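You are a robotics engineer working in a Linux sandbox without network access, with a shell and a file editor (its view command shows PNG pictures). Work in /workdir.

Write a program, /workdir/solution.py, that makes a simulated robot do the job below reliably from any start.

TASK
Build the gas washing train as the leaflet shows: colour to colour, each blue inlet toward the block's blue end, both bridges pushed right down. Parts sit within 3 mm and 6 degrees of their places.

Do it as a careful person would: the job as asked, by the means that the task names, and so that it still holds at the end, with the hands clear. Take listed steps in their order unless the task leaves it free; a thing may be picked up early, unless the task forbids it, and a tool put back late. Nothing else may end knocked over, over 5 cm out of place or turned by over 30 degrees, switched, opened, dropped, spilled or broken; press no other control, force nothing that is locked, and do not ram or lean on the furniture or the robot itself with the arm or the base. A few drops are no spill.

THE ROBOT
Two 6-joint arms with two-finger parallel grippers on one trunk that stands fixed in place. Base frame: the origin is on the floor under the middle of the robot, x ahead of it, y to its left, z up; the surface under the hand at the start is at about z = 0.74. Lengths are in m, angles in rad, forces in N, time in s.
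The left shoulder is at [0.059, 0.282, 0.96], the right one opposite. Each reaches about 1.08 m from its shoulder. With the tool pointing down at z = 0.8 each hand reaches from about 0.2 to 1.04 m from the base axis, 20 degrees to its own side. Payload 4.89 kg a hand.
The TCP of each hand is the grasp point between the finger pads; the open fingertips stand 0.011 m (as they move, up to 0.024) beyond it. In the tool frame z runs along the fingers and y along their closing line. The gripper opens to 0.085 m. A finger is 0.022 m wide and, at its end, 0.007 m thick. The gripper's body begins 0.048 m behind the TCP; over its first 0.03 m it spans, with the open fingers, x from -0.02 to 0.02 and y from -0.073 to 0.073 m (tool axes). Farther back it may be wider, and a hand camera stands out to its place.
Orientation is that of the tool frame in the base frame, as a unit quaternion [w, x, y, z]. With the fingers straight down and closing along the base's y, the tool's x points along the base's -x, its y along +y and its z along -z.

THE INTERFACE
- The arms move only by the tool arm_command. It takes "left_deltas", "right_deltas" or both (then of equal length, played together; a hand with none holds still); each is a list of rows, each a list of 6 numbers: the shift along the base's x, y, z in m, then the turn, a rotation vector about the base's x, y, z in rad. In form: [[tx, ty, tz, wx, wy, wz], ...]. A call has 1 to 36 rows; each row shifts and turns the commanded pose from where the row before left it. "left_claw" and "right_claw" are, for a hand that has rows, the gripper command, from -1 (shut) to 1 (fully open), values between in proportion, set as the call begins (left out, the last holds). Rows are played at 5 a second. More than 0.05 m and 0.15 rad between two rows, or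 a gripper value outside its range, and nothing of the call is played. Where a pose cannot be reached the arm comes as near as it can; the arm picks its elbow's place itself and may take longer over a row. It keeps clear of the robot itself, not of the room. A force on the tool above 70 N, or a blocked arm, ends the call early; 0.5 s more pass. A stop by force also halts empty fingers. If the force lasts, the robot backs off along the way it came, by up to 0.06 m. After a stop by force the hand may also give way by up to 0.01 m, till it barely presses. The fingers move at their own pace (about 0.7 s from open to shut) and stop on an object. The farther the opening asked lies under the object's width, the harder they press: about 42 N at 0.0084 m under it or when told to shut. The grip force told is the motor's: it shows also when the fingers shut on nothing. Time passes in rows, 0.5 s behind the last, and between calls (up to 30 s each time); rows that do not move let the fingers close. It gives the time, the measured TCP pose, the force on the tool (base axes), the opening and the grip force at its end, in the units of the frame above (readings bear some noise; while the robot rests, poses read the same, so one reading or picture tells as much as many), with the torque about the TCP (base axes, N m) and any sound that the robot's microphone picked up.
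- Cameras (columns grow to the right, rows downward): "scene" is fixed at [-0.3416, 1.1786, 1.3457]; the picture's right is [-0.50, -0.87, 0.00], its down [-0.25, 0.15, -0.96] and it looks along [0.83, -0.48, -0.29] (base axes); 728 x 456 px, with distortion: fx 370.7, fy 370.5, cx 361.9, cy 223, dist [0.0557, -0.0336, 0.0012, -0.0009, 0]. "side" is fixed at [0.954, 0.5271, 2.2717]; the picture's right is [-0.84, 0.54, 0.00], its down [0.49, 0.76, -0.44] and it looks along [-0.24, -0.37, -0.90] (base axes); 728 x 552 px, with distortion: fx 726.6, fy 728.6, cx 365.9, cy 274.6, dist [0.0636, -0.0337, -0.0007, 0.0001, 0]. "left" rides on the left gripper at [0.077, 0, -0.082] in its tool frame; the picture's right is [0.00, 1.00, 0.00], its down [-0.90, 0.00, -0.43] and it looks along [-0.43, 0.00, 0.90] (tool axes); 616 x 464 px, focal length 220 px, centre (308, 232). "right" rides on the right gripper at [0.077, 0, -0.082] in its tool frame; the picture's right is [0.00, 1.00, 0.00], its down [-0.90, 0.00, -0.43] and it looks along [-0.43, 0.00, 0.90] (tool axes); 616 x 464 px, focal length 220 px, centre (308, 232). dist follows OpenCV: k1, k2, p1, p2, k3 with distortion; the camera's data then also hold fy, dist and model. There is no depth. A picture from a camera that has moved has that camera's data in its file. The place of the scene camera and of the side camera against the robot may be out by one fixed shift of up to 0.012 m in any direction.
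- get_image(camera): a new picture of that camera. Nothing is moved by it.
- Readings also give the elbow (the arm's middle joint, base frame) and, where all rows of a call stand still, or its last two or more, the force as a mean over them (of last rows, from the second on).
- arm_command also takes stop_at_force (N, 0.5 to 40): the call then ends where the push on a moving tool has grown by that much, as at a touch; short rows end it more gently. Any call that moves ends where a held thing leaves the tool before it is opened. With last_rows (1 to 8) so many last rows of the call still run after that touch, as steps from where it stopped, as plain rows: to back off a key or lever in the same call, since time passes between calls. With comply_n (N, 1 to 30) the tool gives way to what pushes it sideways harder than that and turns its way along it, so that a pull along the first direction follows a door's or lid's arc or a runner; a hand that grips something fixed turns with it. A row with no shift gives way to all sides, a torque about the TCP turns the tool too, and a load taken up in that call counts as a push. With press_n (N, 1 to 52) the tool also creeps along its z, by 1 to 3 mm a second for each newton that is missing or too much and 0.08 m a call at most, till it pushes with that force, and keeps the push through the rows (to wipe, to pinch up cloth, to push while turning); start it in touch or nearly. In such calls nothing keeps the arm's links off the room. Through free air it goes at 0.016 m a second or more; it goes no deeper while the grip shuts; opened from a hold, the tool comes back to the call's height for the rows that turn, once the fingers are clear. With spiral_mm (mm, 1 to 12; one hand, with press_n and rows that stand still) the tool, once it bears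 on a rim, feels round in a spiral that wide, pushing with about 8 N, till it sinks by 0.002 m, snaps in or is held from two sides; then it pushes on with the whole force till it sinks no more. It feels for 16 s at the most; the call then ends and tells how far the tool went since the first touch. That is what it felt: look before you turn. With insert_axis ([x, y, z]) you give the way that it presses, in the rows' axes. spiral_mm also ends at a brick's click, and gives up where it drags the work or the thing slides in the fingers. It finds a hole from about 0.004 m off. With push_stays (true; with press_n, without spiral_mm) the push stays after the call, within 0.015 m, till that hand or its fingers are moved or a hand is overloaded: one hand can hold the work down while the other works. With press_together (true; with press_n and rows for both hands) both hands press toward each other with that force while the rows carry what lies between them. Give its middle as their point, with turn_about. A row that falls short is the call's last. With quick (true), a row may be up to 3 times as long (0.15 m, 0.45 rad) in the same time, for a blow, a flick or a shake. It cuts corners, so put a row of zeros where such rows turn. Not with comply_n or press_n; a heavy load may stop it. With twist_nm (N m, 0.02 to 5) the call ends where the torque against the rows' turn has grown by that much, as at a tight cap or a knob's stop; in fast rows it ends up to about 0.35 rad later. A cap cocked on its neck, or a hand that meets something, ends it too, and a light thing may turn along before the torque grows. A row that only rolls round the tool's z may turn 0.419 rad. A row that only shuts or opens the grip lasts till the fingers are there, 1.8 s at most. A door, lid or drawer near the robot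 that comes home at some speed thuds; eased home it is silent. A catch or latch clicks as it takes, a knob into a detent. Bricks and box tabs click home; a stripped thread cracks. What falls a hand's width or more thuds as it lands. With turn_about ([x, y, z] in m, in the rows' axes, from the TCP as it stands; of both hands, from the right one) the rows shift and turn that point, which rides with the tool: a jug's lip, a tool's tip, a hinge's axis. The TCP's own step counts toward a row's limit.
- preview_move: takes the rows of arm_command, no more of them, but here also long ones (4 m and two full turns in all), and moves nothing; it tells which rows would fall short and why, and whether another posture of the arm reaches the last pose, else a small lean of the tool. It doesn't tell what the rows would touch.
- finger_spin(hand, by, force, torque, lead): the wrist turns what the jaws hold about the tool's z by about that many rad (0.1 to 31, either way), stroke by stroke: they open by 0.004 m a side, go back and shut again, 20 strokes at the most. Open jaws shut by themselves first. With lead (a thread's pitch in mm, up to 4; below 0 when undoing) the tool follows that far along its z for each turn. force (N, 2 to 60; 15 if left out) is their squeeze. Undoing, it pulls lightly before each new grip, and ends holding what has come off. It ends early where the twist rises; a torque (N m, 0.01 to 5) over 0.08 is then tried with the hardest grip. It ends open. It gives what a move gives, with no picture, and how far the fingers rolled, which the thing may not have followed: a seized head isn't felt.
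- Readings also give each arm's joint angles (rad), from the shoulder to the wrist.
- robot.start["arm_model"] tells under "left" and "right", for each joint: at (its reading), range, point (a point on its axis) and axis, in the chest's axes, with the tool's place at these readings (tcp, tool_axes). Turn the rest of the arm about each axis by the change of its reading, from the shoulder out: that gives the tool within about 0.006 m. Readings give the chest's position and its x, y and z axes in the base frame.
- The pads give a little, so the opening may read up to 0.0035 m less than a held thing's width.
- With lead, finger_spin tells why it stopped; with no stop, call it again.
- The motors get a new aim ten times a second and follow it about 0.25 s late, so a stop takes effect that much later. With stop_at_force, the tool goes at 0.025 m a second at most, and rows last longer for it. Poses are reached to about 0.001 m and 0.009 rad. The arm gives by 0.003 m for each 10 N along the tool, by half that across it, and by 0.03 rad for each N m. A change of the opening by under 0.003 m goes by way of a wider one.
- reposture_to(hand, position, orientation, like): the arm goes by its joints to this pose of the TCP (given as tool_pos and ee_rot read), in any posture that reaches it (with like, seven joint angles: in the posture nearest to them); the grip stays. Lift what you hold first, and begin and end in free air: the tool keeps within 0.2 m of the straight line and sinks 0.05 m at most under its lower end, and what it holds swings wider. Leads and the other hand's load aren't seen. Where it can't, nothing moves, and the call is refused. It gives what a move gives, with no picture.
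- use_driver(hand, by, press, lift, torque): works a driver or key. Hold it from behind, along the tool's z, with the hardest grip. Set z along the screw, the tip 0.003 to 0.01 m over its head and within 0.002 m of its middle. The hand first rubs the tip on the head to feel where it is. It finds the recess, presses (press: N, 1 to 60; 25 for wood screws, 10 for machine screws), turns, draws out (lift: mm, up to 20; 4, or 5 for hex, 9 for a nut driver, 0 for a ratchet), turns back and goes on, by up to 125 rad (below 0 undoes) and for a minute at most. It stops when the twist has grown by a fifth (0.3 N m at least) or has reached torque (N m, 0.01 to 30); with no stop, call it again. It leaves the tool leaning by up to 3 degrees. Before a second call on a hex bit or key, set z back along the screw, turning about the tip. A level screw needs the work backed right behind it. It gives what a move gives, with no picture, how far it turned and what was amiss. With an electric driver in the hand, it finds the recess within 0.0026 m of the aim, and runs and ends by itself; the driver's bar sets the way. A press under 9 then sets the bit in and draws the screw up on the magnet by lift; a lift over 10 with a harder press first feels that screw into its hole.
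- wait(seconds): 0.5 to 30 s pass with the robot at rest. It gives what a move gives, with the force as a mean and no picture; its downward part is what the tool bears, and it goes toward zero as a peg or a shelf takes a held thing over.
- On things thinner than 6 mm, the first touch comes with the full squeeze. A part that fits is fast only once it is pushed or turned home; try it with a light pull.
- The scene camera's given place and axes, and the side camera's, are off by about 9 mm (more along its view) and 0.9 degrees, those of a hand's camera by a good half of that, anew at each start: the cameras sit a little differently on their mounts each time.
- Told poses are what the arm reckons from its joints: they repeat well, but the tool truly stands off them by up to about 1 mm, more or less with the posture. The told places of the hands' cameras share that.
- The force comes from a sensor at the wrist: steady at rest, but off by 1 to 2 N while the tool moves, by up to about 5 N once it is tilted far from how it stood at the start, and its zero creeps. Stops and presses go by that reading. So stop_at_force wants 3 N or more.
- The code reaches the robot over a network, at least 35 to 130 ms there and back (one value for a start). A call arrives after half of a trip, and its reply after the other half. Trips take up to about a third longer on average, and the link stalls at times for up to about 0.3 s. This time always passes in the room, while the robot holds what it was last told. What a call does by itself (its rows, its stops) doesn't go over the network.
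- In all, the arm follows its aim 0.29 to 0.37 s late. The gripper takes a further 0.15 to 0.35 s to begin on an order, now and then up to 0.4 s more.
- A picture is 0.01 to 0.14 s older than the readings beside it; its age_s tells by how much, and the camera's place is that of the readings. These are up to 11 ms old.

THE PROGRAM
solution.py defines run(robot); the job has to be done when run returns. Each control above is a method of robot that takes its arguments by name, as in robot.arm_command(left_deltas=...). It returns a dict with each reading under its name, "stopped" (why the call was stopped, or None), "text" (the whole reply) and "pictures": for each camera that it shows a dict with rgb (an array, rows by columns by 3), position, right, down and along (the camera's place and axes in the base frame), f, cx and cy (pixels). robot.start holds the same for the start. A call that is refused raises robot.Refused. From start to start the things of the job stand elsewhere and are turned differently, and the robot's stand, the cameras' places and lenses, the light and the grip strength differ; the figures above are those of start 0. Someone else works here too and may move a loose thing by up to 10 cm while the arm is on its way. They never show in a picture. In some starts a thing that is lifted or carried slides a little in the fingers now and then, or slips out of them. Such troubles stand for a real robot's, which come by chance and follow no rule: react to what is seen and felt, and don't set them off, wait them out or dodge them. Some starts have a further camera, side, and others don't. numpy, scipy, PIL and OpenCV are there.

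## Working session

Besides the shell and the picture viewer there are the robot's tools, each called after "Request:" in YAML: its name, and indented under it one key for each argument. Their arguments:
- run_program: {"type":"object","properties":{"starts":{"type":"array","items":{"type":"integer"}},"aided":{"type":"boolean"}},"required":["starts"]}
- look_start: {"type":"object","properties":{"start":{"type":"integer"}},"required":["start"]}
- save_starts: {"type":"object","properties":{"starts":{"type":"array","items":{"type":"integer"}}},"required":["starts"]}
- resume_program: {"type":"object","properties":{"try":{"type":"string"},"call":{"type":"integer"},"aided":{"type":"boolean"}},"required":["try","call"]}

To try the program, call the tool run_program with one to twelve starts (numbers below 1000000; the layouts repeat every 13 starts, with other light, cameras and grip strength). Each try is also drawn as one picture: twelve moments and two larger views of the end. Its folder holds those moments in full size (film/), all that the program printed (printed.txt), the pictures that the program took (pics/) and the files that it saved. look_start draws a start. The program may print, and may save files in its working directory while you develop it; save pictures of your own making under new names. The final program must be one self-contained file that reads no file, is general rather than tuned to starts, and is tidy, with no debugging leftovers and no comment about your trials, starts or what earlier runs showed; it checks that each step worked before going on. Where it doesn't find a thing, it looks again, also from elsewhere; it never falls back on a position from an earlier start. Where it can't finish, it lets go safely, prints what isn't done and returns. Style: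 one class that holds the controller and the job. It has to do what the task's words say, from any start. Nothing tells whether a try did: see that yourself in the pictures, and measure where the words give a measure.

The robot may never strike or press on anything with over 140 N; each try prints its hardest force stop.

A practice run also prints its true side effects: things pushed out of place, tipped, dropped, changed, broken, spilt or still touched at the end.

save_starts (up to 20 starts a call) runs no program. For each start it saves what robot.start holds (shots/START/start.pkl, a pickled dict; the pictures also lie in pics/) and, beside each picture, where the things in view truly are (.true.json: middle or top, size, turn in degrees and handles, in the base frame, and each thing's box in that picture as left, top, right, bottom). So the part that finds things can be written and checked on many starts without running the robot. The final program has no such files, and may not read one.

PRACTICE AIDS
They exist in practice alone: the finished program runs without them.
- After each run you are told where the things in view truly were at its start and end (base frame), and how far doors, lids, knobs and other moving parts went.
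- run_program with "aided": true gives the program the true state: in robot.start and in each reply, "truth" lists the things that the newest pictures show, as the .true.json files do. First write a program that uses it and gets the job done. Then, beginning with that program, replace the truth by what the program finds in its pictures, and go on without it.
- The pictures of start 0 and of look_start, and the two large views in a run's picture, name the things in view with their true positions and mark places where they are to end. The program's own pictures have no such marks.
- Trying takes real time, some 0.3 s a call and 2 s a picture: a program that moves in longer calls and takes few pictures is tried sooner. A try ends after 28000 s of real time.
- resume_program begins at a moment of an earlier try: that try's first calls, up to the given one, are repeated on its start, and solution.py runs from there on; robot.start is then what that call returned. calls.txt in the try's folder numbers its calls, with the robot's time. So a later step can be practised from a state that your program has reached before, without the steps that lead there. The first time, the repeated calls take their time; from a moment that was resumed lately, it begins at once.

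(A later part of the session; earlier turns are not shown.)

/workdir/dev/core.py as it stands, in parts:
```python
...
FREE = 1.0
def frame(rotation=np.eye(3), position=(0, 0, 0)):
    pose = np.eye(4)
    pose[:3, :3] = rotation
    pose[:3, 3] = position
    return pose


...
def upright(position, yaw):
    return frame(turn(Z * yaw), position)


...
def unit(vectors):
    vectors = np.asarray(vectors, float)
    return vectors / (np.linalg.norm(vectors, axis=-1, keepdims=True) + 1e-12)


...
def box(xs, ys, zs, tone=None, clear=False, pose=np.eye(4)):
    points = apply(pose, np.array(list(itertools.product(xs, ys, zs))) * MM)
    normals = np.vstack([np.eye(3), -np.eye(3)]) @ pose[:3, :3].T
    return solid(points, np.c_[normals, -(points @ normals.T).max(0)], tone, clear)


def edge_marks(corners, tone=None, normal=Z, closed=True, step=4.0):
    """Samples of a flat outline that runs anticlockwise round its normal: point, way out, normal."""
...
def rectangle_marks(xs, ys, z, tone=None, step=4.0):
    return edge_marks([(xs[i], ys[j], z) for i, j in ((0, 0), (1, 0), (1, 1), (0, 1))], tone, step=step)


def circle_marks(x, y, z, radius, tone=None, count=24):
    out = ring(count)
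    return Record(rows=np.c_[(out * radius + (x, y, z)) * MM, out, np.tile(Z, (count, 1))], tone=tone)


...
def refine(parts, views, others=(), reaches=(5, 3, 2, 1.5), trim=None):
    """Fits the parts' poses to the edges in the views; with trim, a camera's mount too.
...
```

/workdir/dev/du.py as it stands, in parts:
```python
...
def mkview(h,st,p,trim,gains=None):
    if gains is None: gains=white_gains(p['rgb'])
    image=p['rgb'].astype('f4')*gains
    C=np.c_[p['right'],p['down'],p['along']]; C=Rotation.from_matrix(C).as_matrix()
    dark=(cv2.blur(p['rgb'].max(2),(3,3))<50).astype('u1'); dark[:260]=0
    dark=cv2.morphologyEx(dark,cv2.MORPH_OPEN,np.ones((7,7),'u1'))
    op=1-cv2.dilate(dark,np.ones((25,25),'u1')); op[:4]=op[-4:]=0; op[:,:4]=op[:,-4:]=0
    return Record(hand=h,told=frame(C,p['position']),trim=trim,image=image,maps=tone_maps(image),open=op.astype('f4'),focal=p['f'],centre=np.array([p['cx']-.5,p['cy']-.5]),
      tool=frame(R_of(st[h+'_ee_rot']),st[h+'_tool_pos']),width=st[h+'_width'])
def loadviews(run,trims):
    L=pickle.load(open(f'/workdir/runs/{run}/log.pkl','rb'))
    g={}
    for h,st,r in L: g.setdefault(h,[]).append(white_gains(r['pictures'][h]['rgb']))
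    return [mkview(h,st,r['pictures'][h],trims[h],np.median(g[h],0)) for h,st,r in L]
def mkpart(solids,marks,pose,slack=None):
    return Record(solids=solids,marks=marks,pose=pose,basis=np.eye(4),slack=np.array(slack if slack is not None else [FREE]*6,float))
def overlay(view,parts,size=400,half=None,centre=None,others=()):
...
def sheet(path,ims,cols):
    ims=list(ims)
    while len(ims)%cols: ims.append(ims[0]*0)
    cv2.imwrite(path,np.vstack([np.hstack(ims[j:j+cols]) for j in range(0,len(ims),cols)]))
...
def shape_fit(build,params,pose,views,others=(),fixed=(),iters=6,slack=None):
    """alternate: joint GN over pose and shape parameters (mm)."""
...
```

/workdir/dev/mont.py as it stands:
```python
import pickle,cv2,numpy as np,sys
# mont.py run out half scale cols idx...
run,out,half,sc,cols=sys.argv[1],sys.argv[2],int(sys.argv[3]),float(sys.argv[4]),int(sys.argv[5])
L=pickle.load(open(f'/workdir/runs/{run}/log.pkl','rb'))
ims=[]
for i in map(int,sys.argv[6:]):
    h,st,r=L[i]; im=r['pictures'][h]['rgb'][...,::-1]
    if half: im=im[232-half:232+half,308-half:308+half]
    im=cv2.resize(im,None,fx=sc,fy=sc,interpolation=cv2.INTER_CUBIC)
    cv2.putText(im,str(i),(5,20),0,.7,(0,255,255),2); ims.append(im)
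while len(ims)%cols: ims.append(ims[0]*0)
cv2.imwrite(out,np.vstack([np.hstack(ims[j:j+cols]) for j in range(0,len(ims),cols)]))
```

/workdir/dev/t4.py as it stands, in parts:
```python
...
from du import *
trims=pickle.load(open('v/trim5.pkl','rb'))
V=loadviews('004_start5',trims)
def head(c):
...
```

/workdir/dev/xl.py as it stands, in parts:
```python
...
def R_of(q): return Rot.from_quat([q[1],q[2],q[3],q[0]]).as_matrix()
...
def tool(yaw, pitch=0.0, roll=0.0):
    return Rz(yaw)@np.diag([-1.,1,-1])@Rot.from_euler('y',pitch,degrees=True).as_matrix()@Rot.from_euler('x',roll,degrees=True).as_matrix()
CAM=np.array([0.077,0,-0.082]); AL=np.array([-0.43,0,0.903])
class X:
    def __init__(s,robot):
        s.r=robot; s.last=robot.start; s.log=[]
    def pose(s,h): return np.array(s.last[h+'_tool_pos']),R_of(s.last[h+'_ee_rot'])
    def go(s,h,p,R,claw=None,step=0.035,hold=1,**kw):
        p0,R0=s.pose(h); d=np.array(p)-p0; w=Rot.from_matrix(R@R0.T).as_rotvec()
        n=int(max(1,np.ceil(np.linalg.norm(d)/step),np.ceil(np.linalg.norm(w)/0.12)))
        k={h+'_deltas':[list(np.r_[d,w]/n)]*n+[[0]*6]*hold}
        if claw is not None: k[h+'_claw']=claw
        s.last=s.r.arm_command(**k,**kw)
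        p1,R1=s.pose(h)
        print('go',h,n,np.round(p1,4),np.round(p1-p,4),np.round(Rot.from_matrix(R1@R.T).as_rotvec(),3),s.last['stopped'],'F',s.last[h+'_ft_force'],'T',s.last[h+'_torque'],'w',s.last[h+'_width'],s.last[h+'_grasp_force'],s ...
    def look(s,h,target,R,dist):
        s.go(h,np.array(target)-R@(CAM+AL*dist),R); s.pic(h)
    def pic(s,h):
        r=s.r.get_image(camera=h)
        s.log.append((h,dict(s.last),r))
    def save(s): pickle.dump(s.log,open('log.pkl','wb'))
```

View /workdir/v/a.png

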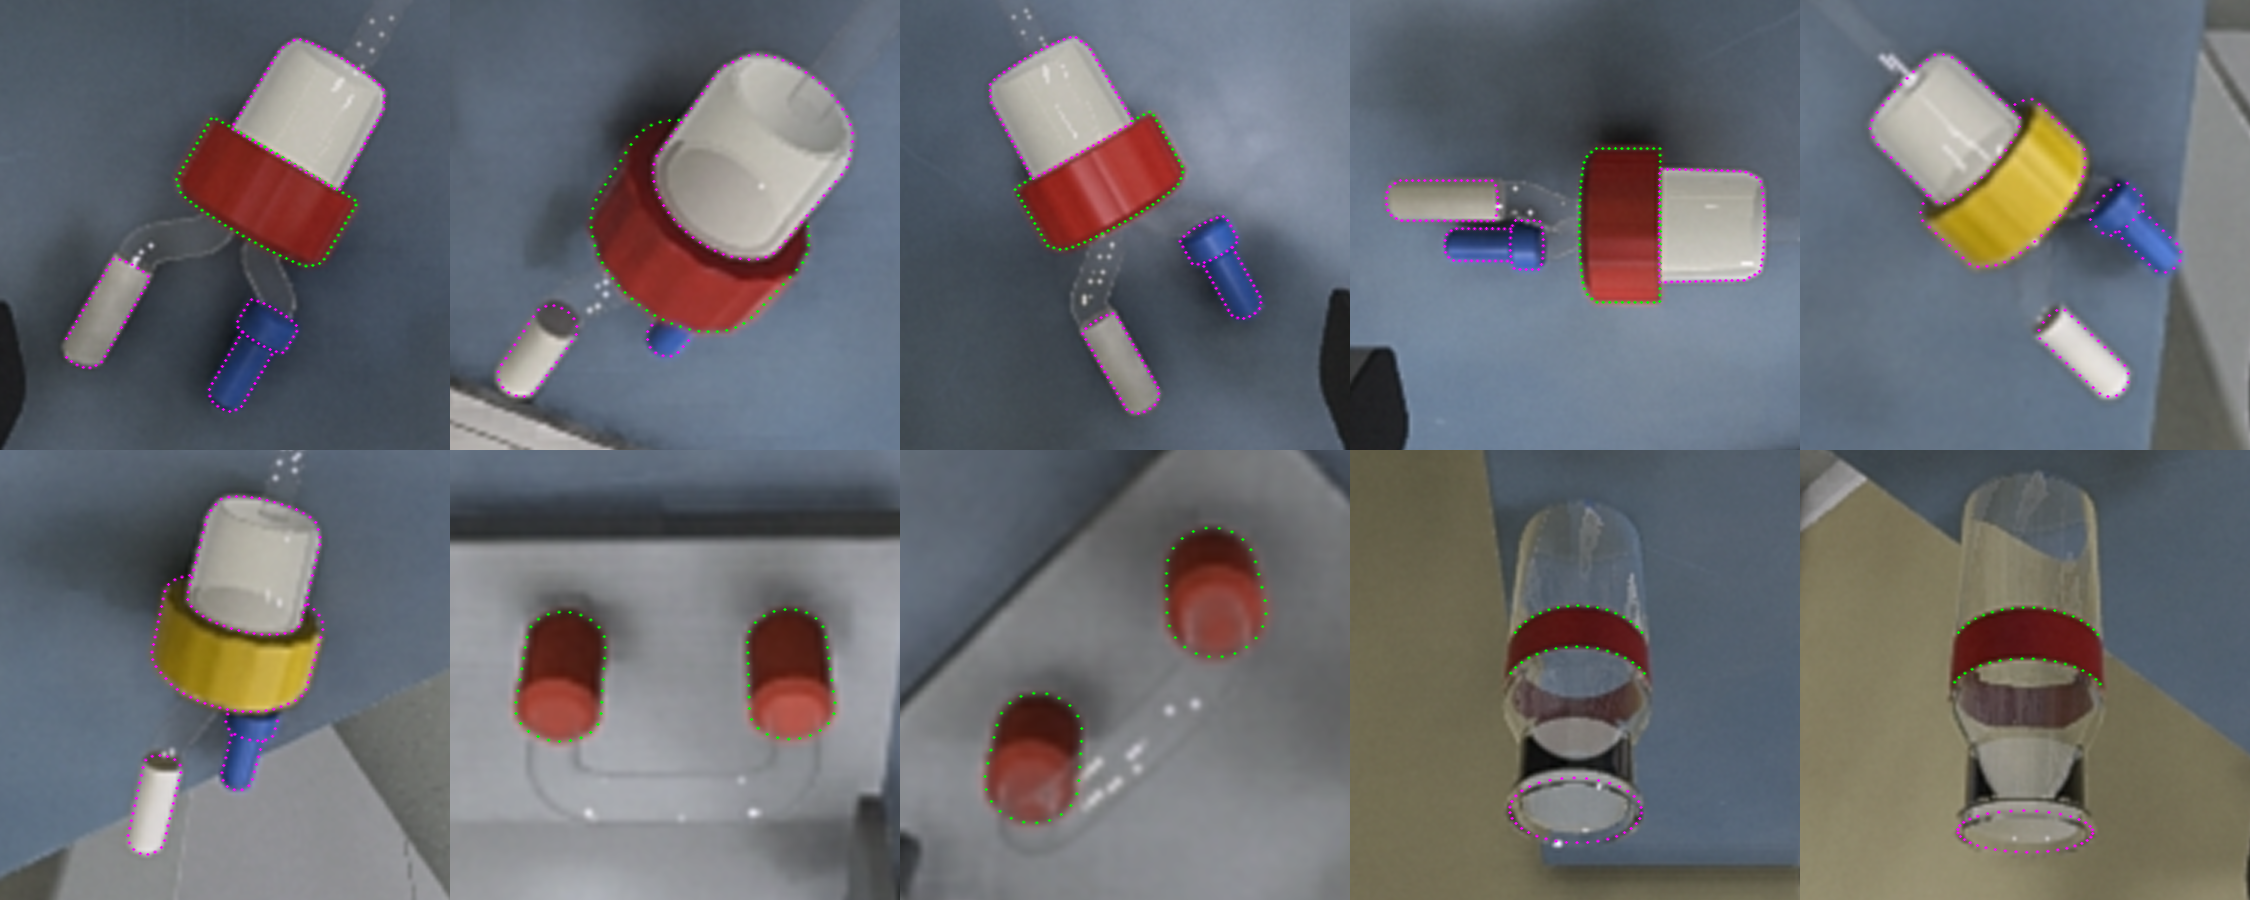

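```bash
cd /workdir
cat > dev/t5.py <<'E'
import sys; sys.path.insert(0,'dev')
from du import *
trims=pickle.load(open('v/trim5.pkl','rb'))
V=loadviews('004_start5',trims)
def rack(p):
    S=[box((p['x0'],p['x1']),(-p['y'],p['y']),(0,p['bz'])),box((p['x0'],p['tx']),(-p['y'],p['y']),(94,p['tz']))]+[box((p['x0'],p['tx']),(s*p['y'],s*(p['y']-5)),(12,95)) for s in(-1,1)]
    M=[rectangle_marks((p['x0'],p['tx']),(-p['y'],p['y']),p['tz']),edge_marks([(p['tx'],-p['y'],p['bz']),(p['x1'],-p['y'],p['bz']),(p['x1'],p['y'],p['bz']),(p['tx'],p['y'],p['bz'])],closed=False)]
    M+=[circle_marks(p['hx'],k*p['hp'],p['tz'],p['hr']) for k in(-1,0,1)]
    return mkpart(S,M,np.eye(4),[FREE,FREE,0,0,0,FREE])
P=dict(x0=-62.5,x1=62.5,y=85,bz=12,tx=-8,tz=100,hx=-35,hp=56,hr=13)
r=rack(P); r.pose=upright([.545,-.4075,.7397],-np.pi/2)
use=[V[i] for i in (4,16,17,18,19,20,21,26,27,28,1,2)]
refine([r],use)
P,r=shape_fit(rack,P,r.pose,use,fixed=('x1',),slack=r.slack); print(r.pose)
ims=[]
for v in [V[i] for i in (4,16,21,27)]:
    im=overlay(v,[r],600,half=170,centre=[.545,-.4075,.79]); ims.append(im)
# leaflet in start 5
def leaf(p):
    a=[(-p['w'],p['y0'],p['z0']),(p['w'],p['y0'],p['z0']),(p['w'],p['y1'],p['z1']),(-p['w'],p['y1'],p['z1'])]
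    n=unit(np.cross(np.subtract(a[1],a[0]),np.subtract(a[2],a[1])))
    return mkpart([],[edge_marks(a,None,n,step=6)],np.eye(4),[FREE,FREE,0,0,0,FREE])
P=dict(w=210,y0=-96,z0=3,y1=45,z1=263)
for yaw in (-128,-128+180):
    l=leaf(P); l.pose=upright([.675,-.702,.7397],np.radians(yaw))
    ims.append(overlay(V[0 if yaw<0 else 2],[l],600,half=300,centre=[.675,-.702,.85]))
sheet('v/a.png',ims,3)
E
python3 dev/t5.py
```

```text
{'x0': '-62.13±0.05', 'y': '84.84±0.04', 'bz': '11.24±0.07', 'tx': '-6.22±0.04', 'tz': '99.85±0.03', 'hx': '-34.01±0.05', 'hp': '55.99±0.05', 'hr': '12.83±0.03'} pos [ 0.5451 -0.4066  0.7397] sup 0.96
[[ 0.0022  1.     -0.      0.5451]
 [-1.      0.0022 -0.     -0.4066]
 [-0.      0.      1.      0.7397]
 [ 0.      0.      0.      1.    ]]
```

View /workdir/v/a.png

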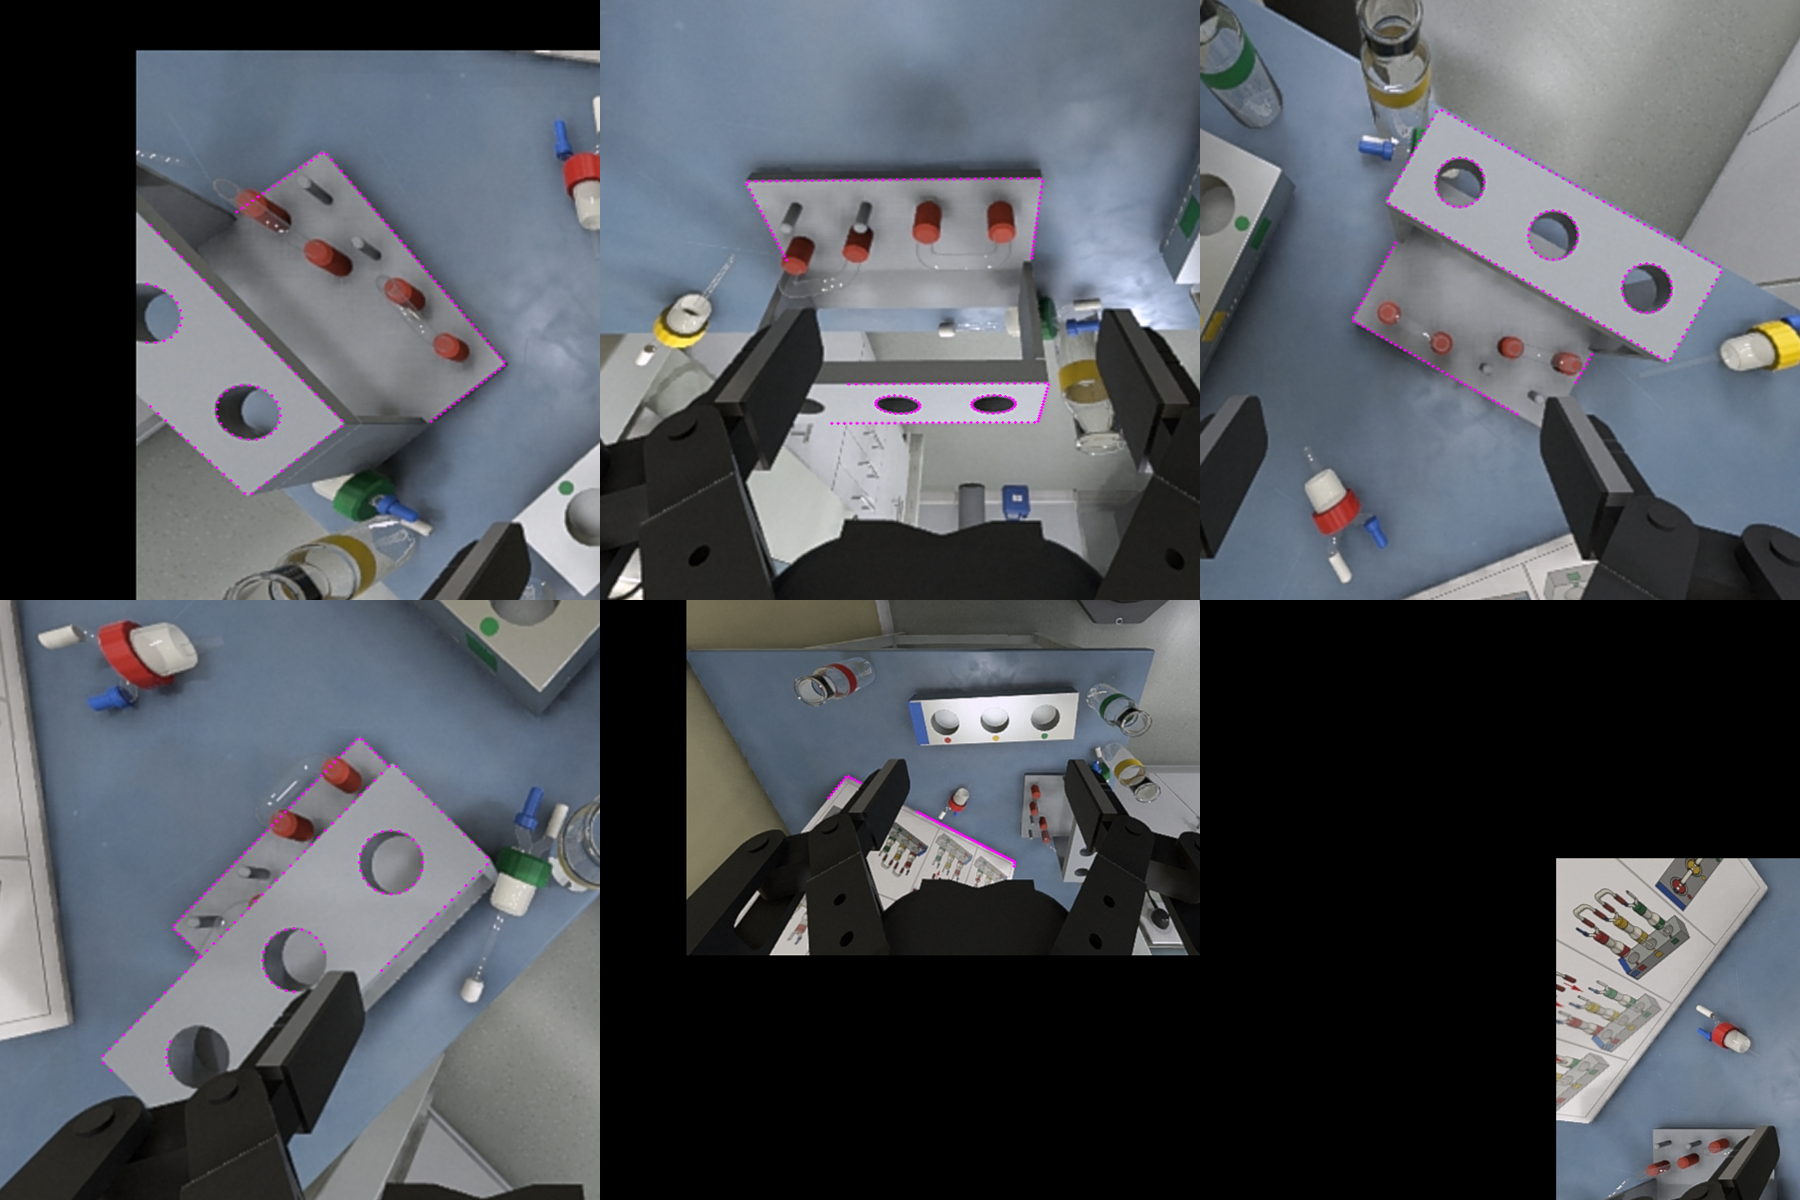

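```bash
cd /workdir
cat > dev/kin.py <<'E'
from core import *


def arm_of(model, chest):
    """Link lengths of an arm, and the mirror that makes a right arm of it."""
    points, axes = np.array(model["point"]) + chest, np.array(model["axis"])
    across = axes[1]

    def planar(a, b):
        return np.linalg.norm(np.cross(b - a, across))

    tcp = np.array(model["tcp"]) + chest
    tool_z = np.array(model["tool_axes"])[:, 2]
    wrist_link = np.linalg.norm(np.cross(points[6] - points[5], tool_z))
    hand = (tcp - points[5]) @ tool_z
    mirror = np.array([1.0, axes[0][2], 1.0])
    return Record(base=points[0] * mirror, mirror=mirror, offset=abs((points[5] - points[0]) @ across),
                  upper=planar(points[1], points[3]), fore=planar(points[3], points[4]),
                  wrist=wrist_link, hand=hand, limits=np.delete(np.array(model["range"]), 2, 0))


def joints_for(arm, poses):
    """Joint angles for tool poses, elbow up; not-a-number where a pose is out of reach."""
    tool_x, tool_z = poses[..., :3, 0] * arm.mirror, poses[..., :3, 2] * arm.mirror
    wrist = poses[..., :3, 3] * arm.mirror - arm.hand * tool_z - arm.base
    with np.errstate(invalid="ignore"):
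        pan = np.arctan2(wrist[..., 1], wrist[..., 0]) - np.arcsin(arm.offset / np.hypot(wrist[..., 0], wrist[..., 1]))
        out = np.stack([np.cos(pan), np.sin(pan), 0 * pan], -1)
        across = np.cross(Z, out)
        link = unit(np.cross(tool_z, across))
        reach = np.sum((wrist - arm.wrist * link) * out, -1)
        rise = (wrist - arm.wrist * link)[..., 2]
        elbow = np.arccos((reach ** 2 + rise ** 2 - arm.upper ** 2 - arm.fore ** 2) / (2 * arm.upper * arm.fore))
        lift = np.arctan2(reach, rise) - np.arctan2(arm.fore * np.sin(elbow), arm.upper + arm.fore * np.cos(elbow))
        pitch = np.arctan2(-link[..., 2], np.sum(link * out, -1))
        swing = np.arccos(np.sum(tool_z * across, -1))
        roll = np.arctan2(np.sum(tool_x * np.cross(link, tool_z), -1), -np.sum(tool_x * link, -1))
    return np.stack([pan, lift, elbow, lift + elbow - pitch, swing, roll], -1)


def arm_shape(arm, joints):
    """Tool poses, and the places of shoulder, elbow (two sides), forearm end, wrist corner and wrist."""
    pan, lift, elbow, bend, swing, roll = np.moveaxis(joints[..., None], -2, 0)
    out = np.concatenate([np.cos(pan), np.sin(pan), 0 * pan], -1)
    across = np.cross(Z, out)
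    pitch = lift + elbow - bend
    link = np.cos(pitch) * out - np.sin(pitch) * Z
    knee = arm.base + arm.upper * (np.sin(lift) * out + np.cos(lift) * Z)
    end = knee + arm.fore * (np.sin(lift + elbow) * out + np.cos(lift + elbow) * Z)
    side = arm.offset * across
    wrist = end + side + arm.wrist * link
    tool_z = np.cos(swing) * across + np.sin(swing) * np.cross(across, link)
    tool_x = -np.cos(roll) * link + np.sin(roll) * np.cross(link, tool_z)
    tool_x, tool_z, tcp = (vector * arm.mirror for vector in (tool_x, tool_z, wrist + arm.hand * tool_z))
    poses = np.zeros(joints.shape[:-1] + (4, 4))
    poses[..., :3, :] = np.stack([tool_x, np.cross(tool_z, tool_x), tool_z, tcp], -1)
    poses[..., 3, 3] = 1
    return poses, np.stack([arm.base + side, knee + side, knee, end, end + side, wrist], -2) * arm.mirror


def finger_reach(width):
    """How far the fingertips stand beyond the TCP at an opening."""
    return np.sqrt(0.0575 ** 2 - (width / 2 - 0.0057) ** 2) - 0.033
E
cat > dev/t6.py <<'E'
import sys; sys.path.insert(0,'dev')
from du import *
from kin import *
L=pickle.load(open('runs/004_start5/log.pkl','rb'))
s=pickle.load(open('shots/5/start.pkl','rb'))
for h in('right','left'):
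    arm=arm_of(s['arm_model'][h],np.array(s['chest position'])); print(arm)
    for _,st,r in L[::5]:
        T=frame(R_of(st[h+'_ee_rot']),st[h+'_tool_pos'])
        q=joints_for(arm,T); T2,sk=arm_shape(arm,q)
        print(q-np.delete(st[h+'_joint angles'],2),np.abs(T2-T).max().round(6),sk[2]-st[h+'_elbow'])
        if h=='left': break
E
python3 dev/t6.py
cat >> dev/xl.py <<'E'
from kin import *
def rows_between(poses):
    return [list(np.r_[b[:3,3]-a[:3,3],Rot.from_matrix(b[:3,:3]@a[:3,:3].T).as_rotvec()]) for a,b in zip(poses,poses[1:])]
class Y_(X):
    def __init__(s,robot):
        super().__init__(robot); st=robot.start
        s.arms={h:arm_of(st['arm_model'][h],np.array(st['chest position'])) for h in('left','right')}
    def T(s,h): p,R=s.pose(h); return frame(R,p)
    def rep(s,h,tag=''):
        L=s.last; print(tag,np.array(L[h+'_tool_pos']),L['stopped'],'F',L[h+'_ft_force'],'T',L[h+'_torque'],'w',L[h+'_width'],L[h+'_grasp_force'],L['time_s'],[l for l in L['text'].split('\n') if not l.startswith(('left','right','chest','time'))])
    def jgo(s,h,p,R,claw=None):
        a=s.arms[h]; q0=joints_for(a,s.T(h)); q1=joints_for(a,frame(R,p))
        assert np.isfinite(q1).all() and (q1>a.limits[:,0]).all() and (q1<a.limits[:,1]).all(),q1
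        for n in range(1,80):
            rows=rows_between(arm_shape(a,np.linspace(q0,q1,n+1))[0]); A=np.array(rows)
            if np.linalg.norm(A[:,:3],axis=1).max()<.04 and np.linalg.norm(A[:,3:],axis=1).max()<.13: break
        rows+=[[0]*6]
        while rows:
            s.last=s.r.arm_command(**{h+'_deltas':rows[:36]},**({h+'_claw':claw} if claw is not None else {})); rows=rows[36:]
        s.rep(h,'jgo err %s'%np.round(s.pose(h)[0]-p,4))
    def cmd(s,h,rows,claw=None,tag='',**kw):
        s.last=s.r.arm_command(**{h+'_deltas':[list(map(float,r))+[0]*(6-len(r)) for r in rows]},**({h+'_claw':claw} if claw is not None else {}),**kw); s.rep(h,tag)
    def look(s,h,target,R,dist):
        s.jgo(h,np.array(target)-R@(CAM+AL*dist),R); s.pic(h)
E
sed -i 's/^class X:/class X0:/; s/class Y_(X):/class Ex(X0):/' dev/xl.py
cat > solution.py <<'E'
import sys; sys.path.insert(0,'/workdir/dev')
from xl import *
def run(robot):
    x=Ex(robot); h='right'
    G=np.array([0.66,0.06,1.08])
    x.jgo('right',[0.5,-0.25,1.1],tool(0))
    x.jgo('left',G,tool(-90))
    x.look(h,G+[0,0,.07],tool(30,-55),0.25)
    x.jgo('left',G,tool(-60)); x.pic(h)
    x.jgo('left',G,tool(-150)); x.pic(h)
    x.look(h,G+[0,0,.03],tool(30,-55),0.19)
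    x.cmd('left',[[0]]*5,-0.2); x.pic(h); x.pic('left')
    x.cmd('left',[[0]]*5,-0.6); x.pic(h); x.pic('left')
    x.cmd('left',[[0]]*5,-1); x.pic(h); x.pic('left')
    x.look(h,G+[0,0,.07],tool(30,-55),0.28)
    x.jgo('left',G,tool(30)); x.pic(h)
    # small moves
    x.jgo('right',[0.5,-0.25,1.1],tool(0))
    for d in [(0,0,0),(0,0,0),(.0005,0,0),(.0005,0,0),(.0005,0,0),(-.0005,0,0),(-.0005,0,0),(-.0005,0,0),(0,.001,0),(0,.001,0),(0,-.001,0),(0,-.001,0),(0,0,-.02),(0,0,.02),(0,0,-.02),(0,0,.02),(0,0,-.002),(0,0,0)]:
        x.cmd(h,[d,[0]],tag=str(d)); print('     ',x.last['right_ee_rot'])
    # the room
    x.jgo('left',[0.4,0.3,1.15],tool(0))
    for p,R in [([.5,-.05,1.15],tool(40,-45)),([.7,-.1,1.15],tool(70,-45)),([.6,0,1.15],tool(-50,-45)),([.7,-.1,1.15],tool(-90,-45)),([.6,-.1,1.2],tool(0,-25)),([.6,-.1,1.2],tool(0,25))]:
        x.jgo(h,p,R); x.pic(h)
    x.save()
E
```

```text
namespace(base=array([ 0.0601, -0.42  ,  0.9599]), mirror=array([1., 1., 1.]), offset=np.float64(0.13397944000000003), upper=np.float64(0.4249556347578585), fore=np.float64(0.3919833088130484), wrist=np.float64(0.10046792947818176), hand=np.float64(0.24171073), limits=array([[-2.9671,  2.9671],
       [-1.6581,  1.9548],
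       [ 0.0349,  2.8623],
       [-1.1519,  4.7648],
       [-2.9671,  2.9671],
       [-3.0543,  3.0543]]))
[-0.0009 -0.0018  0.001  -0.0019  0.0003 -0.0029] 0.0 [-0.0056 -0.0029 -0.0008]
[ 0.0002 -0.0016  0.0008  0.      0.0001 -0.0006] 0.0 [-0.0038 -0.0055 -0.0008]
[ 0.0003 -0.0007  0.0014  0.0017 -0.001   0.0004] 0.0 [-0.0051 -0.0054  0.0001]
[-0.0002 -0.0006  0.001   0.0017  0.0015  0.0006] 0.0 [-0.0022 -0.0069  0.0001]
[ 0.0001 -0.001   0.0023 -0.0003 -0.0019 -0.0019] 0.0 [-0.0036 -0.0058  0.0003]
[-0.0003 -0.0018  0.0015  0.001  -0.001  -0.0003] 0.0 [ 0.0005 -0.0071 -0.0001]
[-0.0004 -0.0013  0.002   0.0013  0.0006  0.0002] 0.0 [-0.0069 -0.0016 -0.0002]
namespace(base=array([ 0.0601, -0.42  ,  0.9599]), mirror=array([ 1., -1.,  1.]), offset=np.float64(0.13400469999999998), upper=np.float64(0.4250102183255421), fore=np.float64(0.39201095873821623), wrist=np.float64(0.10003084589007985), hand=np.float64(0.2419916), limits=array([[-2.9671,  2.9671],
       [-1.6581,  1.9548],
       [ 0.0349,  2.8623],
       [-1.1519,  4.7648],
       [-2.9671,  2.9671],
       [-3.0543,  3.0543]]))
[ 0.0003 -0.0006  0.0002 -0.0004 -0.0002  0.0003] 0.0 [0.0019 0.0066 0.0003]
```

Request:
run_program:
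  starts: [17]

```text
start 17: the program ran to its end; ended at 76 s after 55 calls; force stops 0; side effects: none; picture: runs/005_start17/film.png
truly, at the start (base frame, m): bottle block middle [0.641, -0.14, 0.757], turned -46.0 degrees; red banded gas bottle middle [0.622, -0.315, 0.792], turned -5.0 degrees; red bottle head middle [0.672, 0.216, 0.756], turned 18.0 degrees; yellow banded gas bottle middle [0.471, -0.129, 0.792], turned -36.0 degrees; yellow bottle head middle [0.574, 0.047, 0.823], turned -45.0 degrees; green banded gas bottle middle [0.483, 0.039, 0.792], turned -43.0 degrees; green bottle head middle [0.613, 0.087, 0.823], turned -45.0 degrees; glass bridge middle [0.641, 0.003, 0.781], turned 45.0 degrees; glass bridge middle [0.66, 0.178, 0.763], turned -45.0 degrees; right hotplate plug middle [0.663, 0.494, 0.786], turned -45.0 degrees; head rack middle [0.638, 0.062, 0.79], turned -45.0 degrees; red wash bottle cap middle [0.765, 0.737, 1.046], turned -87.0 degrees; ethanol wash bottle middle [0.761, 0.705, 0.99], turned -87.0 degrees
truly, at the end (base frame, m): bottle block middle [0.641, -0.14, 0.757], turned -46.0 degrees; red banded gas bottle middle [0.622, -0.315, 0.792], turned -5.0 degrees; red bottle head middle [0.672, 0.216, 0.756], turned 18.0 degrees; yellow banded gas bottle middle [0.471, -0.129, 0.792], turned -36.0 degrees; yellow bottle head middle [0.574, 0.047, 0.823], turned -45.0 degrees; green banded gas bottle middle [0.483, 0.039, 0.792], turned -43.0 degrees; green bottle head middle [0.613, 0.087, 0.823], turned -45.0 degrees; glass bridge middle [0.641, 0.003, 0.781], turned 45.0 degrees; glass bridge middle [0.66, 0.178, 0.763], turned -45.0 degrees
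0.02, 0.06, 0.02] w 0.0852 0.1 40.8 []
      [-0.001, 0.002, 1.0, -0.002]
(-0.0005, 0, 0) [ 0.5003 -0.2501  1.1003] None F [0.1, -0.2, 0.2] T [0.02, 0.02, 0.01] w 0.0852 0.1 42.0 []
      [-0.001, 0.002, 1.0, -0.002]
(0, 0.001, 0) [ 0.5008 -0.2493  1.1004] None F [0.1, 0.3, 0.8] T [-0.04, 0.03, 0.0] w 0.0852 0.0 43.1 []
      [-0.001, 0.002, 1.0, -0.002]
(0, 0.001, 0) [ 0.5005 -0.2479  1.1003] None F [-0.1, 0.0, 0.7] T [-0.01, -0.01, 0.0] w 0.0852 0.1 44.2 []
      [-0.001, 0.002, 1.0, -0.002]
(0, -0.001, 0) [ 0.4999 -0.2488  1.1004] None F [0.7, 1.0, 0.1] T [-0.13, 0.11, -0.01] w 0.0852 0.1 45.3 []
      [-0.001, 0.002, 1.0, -0.002]
(0, -0.001, 0) [ 0.5005 -0.2503  1.1005] None F [0.4, 0.4, -0.1] T [-0.04, 0.06, -0.02] w 0.0852 0.1 46.5 []
      [-0.001, 0.002, 1.0, -0.002]
(0, 0, -0.02) [ 0.5002 -0.2503  1.0799] None F [-0.2, 0.2, 0.2] T [-0.04, -0.03, 0.0] w 0.0852 0.0 47.6 []
      [-0.001, 0.002, 1.0, -0.002]
(0, 0, 0.02) [ 0.5004 -0.2502  1.1   ] None F [-0.1, 0.4, -0.5] T [-0.06, 0.0, 0.0] w 0.0852 0.1 48.7 []
      [-0.001, 0.002, 1.0, -0.002]
(0, 0, -0.02) [ 0.5003 -0.2501  1.0805] None F [0.2, 0.4, 0.6] T [-0.05, 0.04, 0.0] w 0.0852 0.1 49.9 []
      [-0.001, 0.002, 1.0, -0.002]
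(0, 0, 0.02) [ 0.5003 -0.25    1.1003] None F [0.1, 0.2, -0.2] T [-0.02, 0.01, 0.0] w 0.0852 0.0 51.0 []
      [-0.001, 0.002, 1.0, -0.002]
(0, 0, -0.002) [ 0.5005 -0.25    1.0985] None F [0.1, 0.3, 0.2] T [-0.05, 0.05, 0.0] w 0.0852 0.1 52.1 []
      [-0.001, 0.002, 1.0, -0.002]
(0, 0, 0) [ 0.5005 -0.25    1.0985] None F [0.0, 0.4, -0.1] T [-0.07, 0.01, 0.0] w 0.0852 0.2 53.3 []
      [-0.001, 0.002, 1.0, -0.002]
jgo err [0.0003 0.     0.    ] [0.4003 0.3    1.15  ] None F [-0.1, -0.6, 0.2] T [0.08, -0.02, 0.01] w 0.0 15.3 56.4 []
jgo err [ 0.     -0.0003 -0.0004] [ 0.5    -0.0503  1.1496] None F [-0.8, 1.1, -1.2] T [0.01, -0.17, -0.13] w 0.0852 0.1 59.1 []
jgo err [-0.0002 -0.0001  0.    ] [ 0.6998 -0.1001  1.15  ] None F [0.0, 1.0, -1.6] T [0.08, -0.05, -0.02] w 0.0852 0.1 61.4 []
jgo err [0.0002 0.0013 0.0004] [0.6002 0.0013 1.1504] None F [0.3, -0.6, 0.6] T [0.11, 0.09, -0.03] w 0.0852 0.0 66.8 []
jgo err [-0.0003 -0.0007 -0.0007] [ 0.6997 -0.1007  1.1493] None F [0.4, -0.2, 1.4] T [0.16, 0.04, -0.09] w 0.0852 0.1 69.0 []
jgo err [0.0005 0.0004 0.0008] [ 0.6005 -0.0996  1.2008] None F [0.2, 0.8, 0.2] T [-0.09, 0.07, -0.04] w 0.0852 0.1 73.1 []
jgo err [-0.0009 -0.0004 -0.0001] [ 0.5991 -0.1004  1.1999] None F [0.7, 0.0, 0.5] T [-0.03, 0.09, 0.0] w 0.0852 0.1 75.5 []
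```

```bash
cd /workdir; sed -n 1,30p runs/005_start17/printed.txt | cut -c1-170 | grep -v '^      '; python3 dev/mont.py 005_start17 v/a.png 150 1.7 3 0 1 2 3 6 11;  python3 dev/mont.py 005_start17 v/b.png 0 1 3 12 13 14 15 16 17
```

```text
jgo err [ 0.0006 -0.0005  0.0003] [ 0.5006 -0.2505  1.1003] None F [0.4, 0.1, 0.2] T [-0.02, 0.04, -0.02] w 0.0852 0.1 1.6 []
jgo err [ 0.0004 -0.0004 -0.0001] [0.6604 0.0596 1.0799] None F [0.3, -0.7, 0.3] T [0.11, 0.06, 0.0] w 0.0852 0.1 5.1 []
jgo err [-0.0011 -0.0003 -0.0001] [ 0.5418 -0.0079  1.2074] None F [-0.3, 1.4, -1.8] T [0.04, -0.18, -0.16] w 0.0852 0.0 7.8 []
jgo err [ 0.0002 -0.0001 -0.0002] [0.6602 0.0599 1.0798] None F [-0.1, -0.7, 0.7] T [0.09, -0.01, 0.02] w 0.0852 0.0 9.9 []
jgo err [ 0.0002 -0.0002 -0.0004] [0.6602 0.0598 1.0796] None F [0.6, -0.7, 0.3] T [0.08, 0.09, 0.0] w 0.0852 0.1 13.5 []
jgo err [ 0.0003  0.0012 -0.0006] [0.5944 0.0232 1.1569] None F [-0.8, 1.5, -1.0] T [-0.02, -0.16, -0.19] w 0.0852 0.0 15.1 []
 [0.6599 0.0595 1.0796] None F [-0.4, -0.5, 0.2] T [0.07, -0.05, 0.02] w 0.034 0.0 17.7 []
 [0.6599 0.0595 1.0796] None F [-0.5, -0.5, 0.1] T [0.08, -0.05, 0.01] w 0.0172 0.2 20.0 []
 [0.6599 0.0595 1.0796] None F [0.2, -0.5, 0.1] T [0.07, 0.03, 0.01] w 0.0 14.8 22.3 []
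jgo err [-0.0002 -0.0003 -0.0005] [ 0.517  -0.0227  1.2119] None F [-0.7, 1.9, -1.3] T [-0.03, -0.16, -0.24] w 0.0852 0.0 24.0 []
jgo err [-0.0004 -0.0003 -0.0002] [0.6596 0.0597 1.0798] None F [0.1, -0.1, 0.6] T [0.01, 0.04, 0.01] w 0.0 14.5 30.1 []
jgo err [0.0006 0.     0.0004] [ 0.5006 -0.25    1.1004] None F [0.2, 0.6, 0.0] T [-0.09, 0.03, -0.01] w 0.0852 0.1 32.9 []
(0, 0, 0) [ 0.5007 -0.2499  1.1004] None F [0.2, 0.3, -0.4] T [-0.04, 0.03, -0.01] w 0.0852 0.0 34.0 []
(0, 0, 0) [ 0.5007 -0.2499  1.1004] None F [0.2, 0.4, -0.3] T [-0.07, 0.03, 0.01] w 0.0852 0.1 35.2 []
(0.0005, 0, 0) [ 0.5007 -0.2499  1.1004] None F [0.1, 0.4, -0.4] T [-0.05, 0.02, 0.0] w 0.0852 0.0 36.3 []
(0.0005, 0, 0) [ 0.5019 -0.2499  1.1003] None F [0.0, 0.4, 0.0] T [-0.05, 0.01, 0.01] w 0.0852 0.0 37.4 []
(0.0005, 0, 0) [ 0.5019 -0.2499  1.1003] None F [0.1, -0.1, 0.3] T [0.03, 0.03, 0.0] w 0.0852 0.0 38.5 []
(-0.0005, 0, 0) [ 0.5019 -0.2499  1.1003] None F [0.2, -0.2, 0.3] T [0.03, 0.03, 0.0] w 0.0852 0.1 39.7 []
(-0.0005, 0, 0) [ 0.5019 -0.2499  1.1003] None F [0.4, 0.2, 0.4] T [-0.02, 0.06, 0.02] w 0.0852 0.1 40.8 []
(-0.0005, 0, 0) [ 0.5003 -0.2501  1.1003] None F [0.1, -0.2, 0.2] T [0.02, 0.02, 0.01] w 0.0852 0.1 42.0 []
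(0, 0.001, 0) [ 0.5008 -0.2493  1.1004] None F [0.1, 0.3, 0.8] T [-0.04, 0.03, 0.0] w 0.0852 0.0 43.1 []
```

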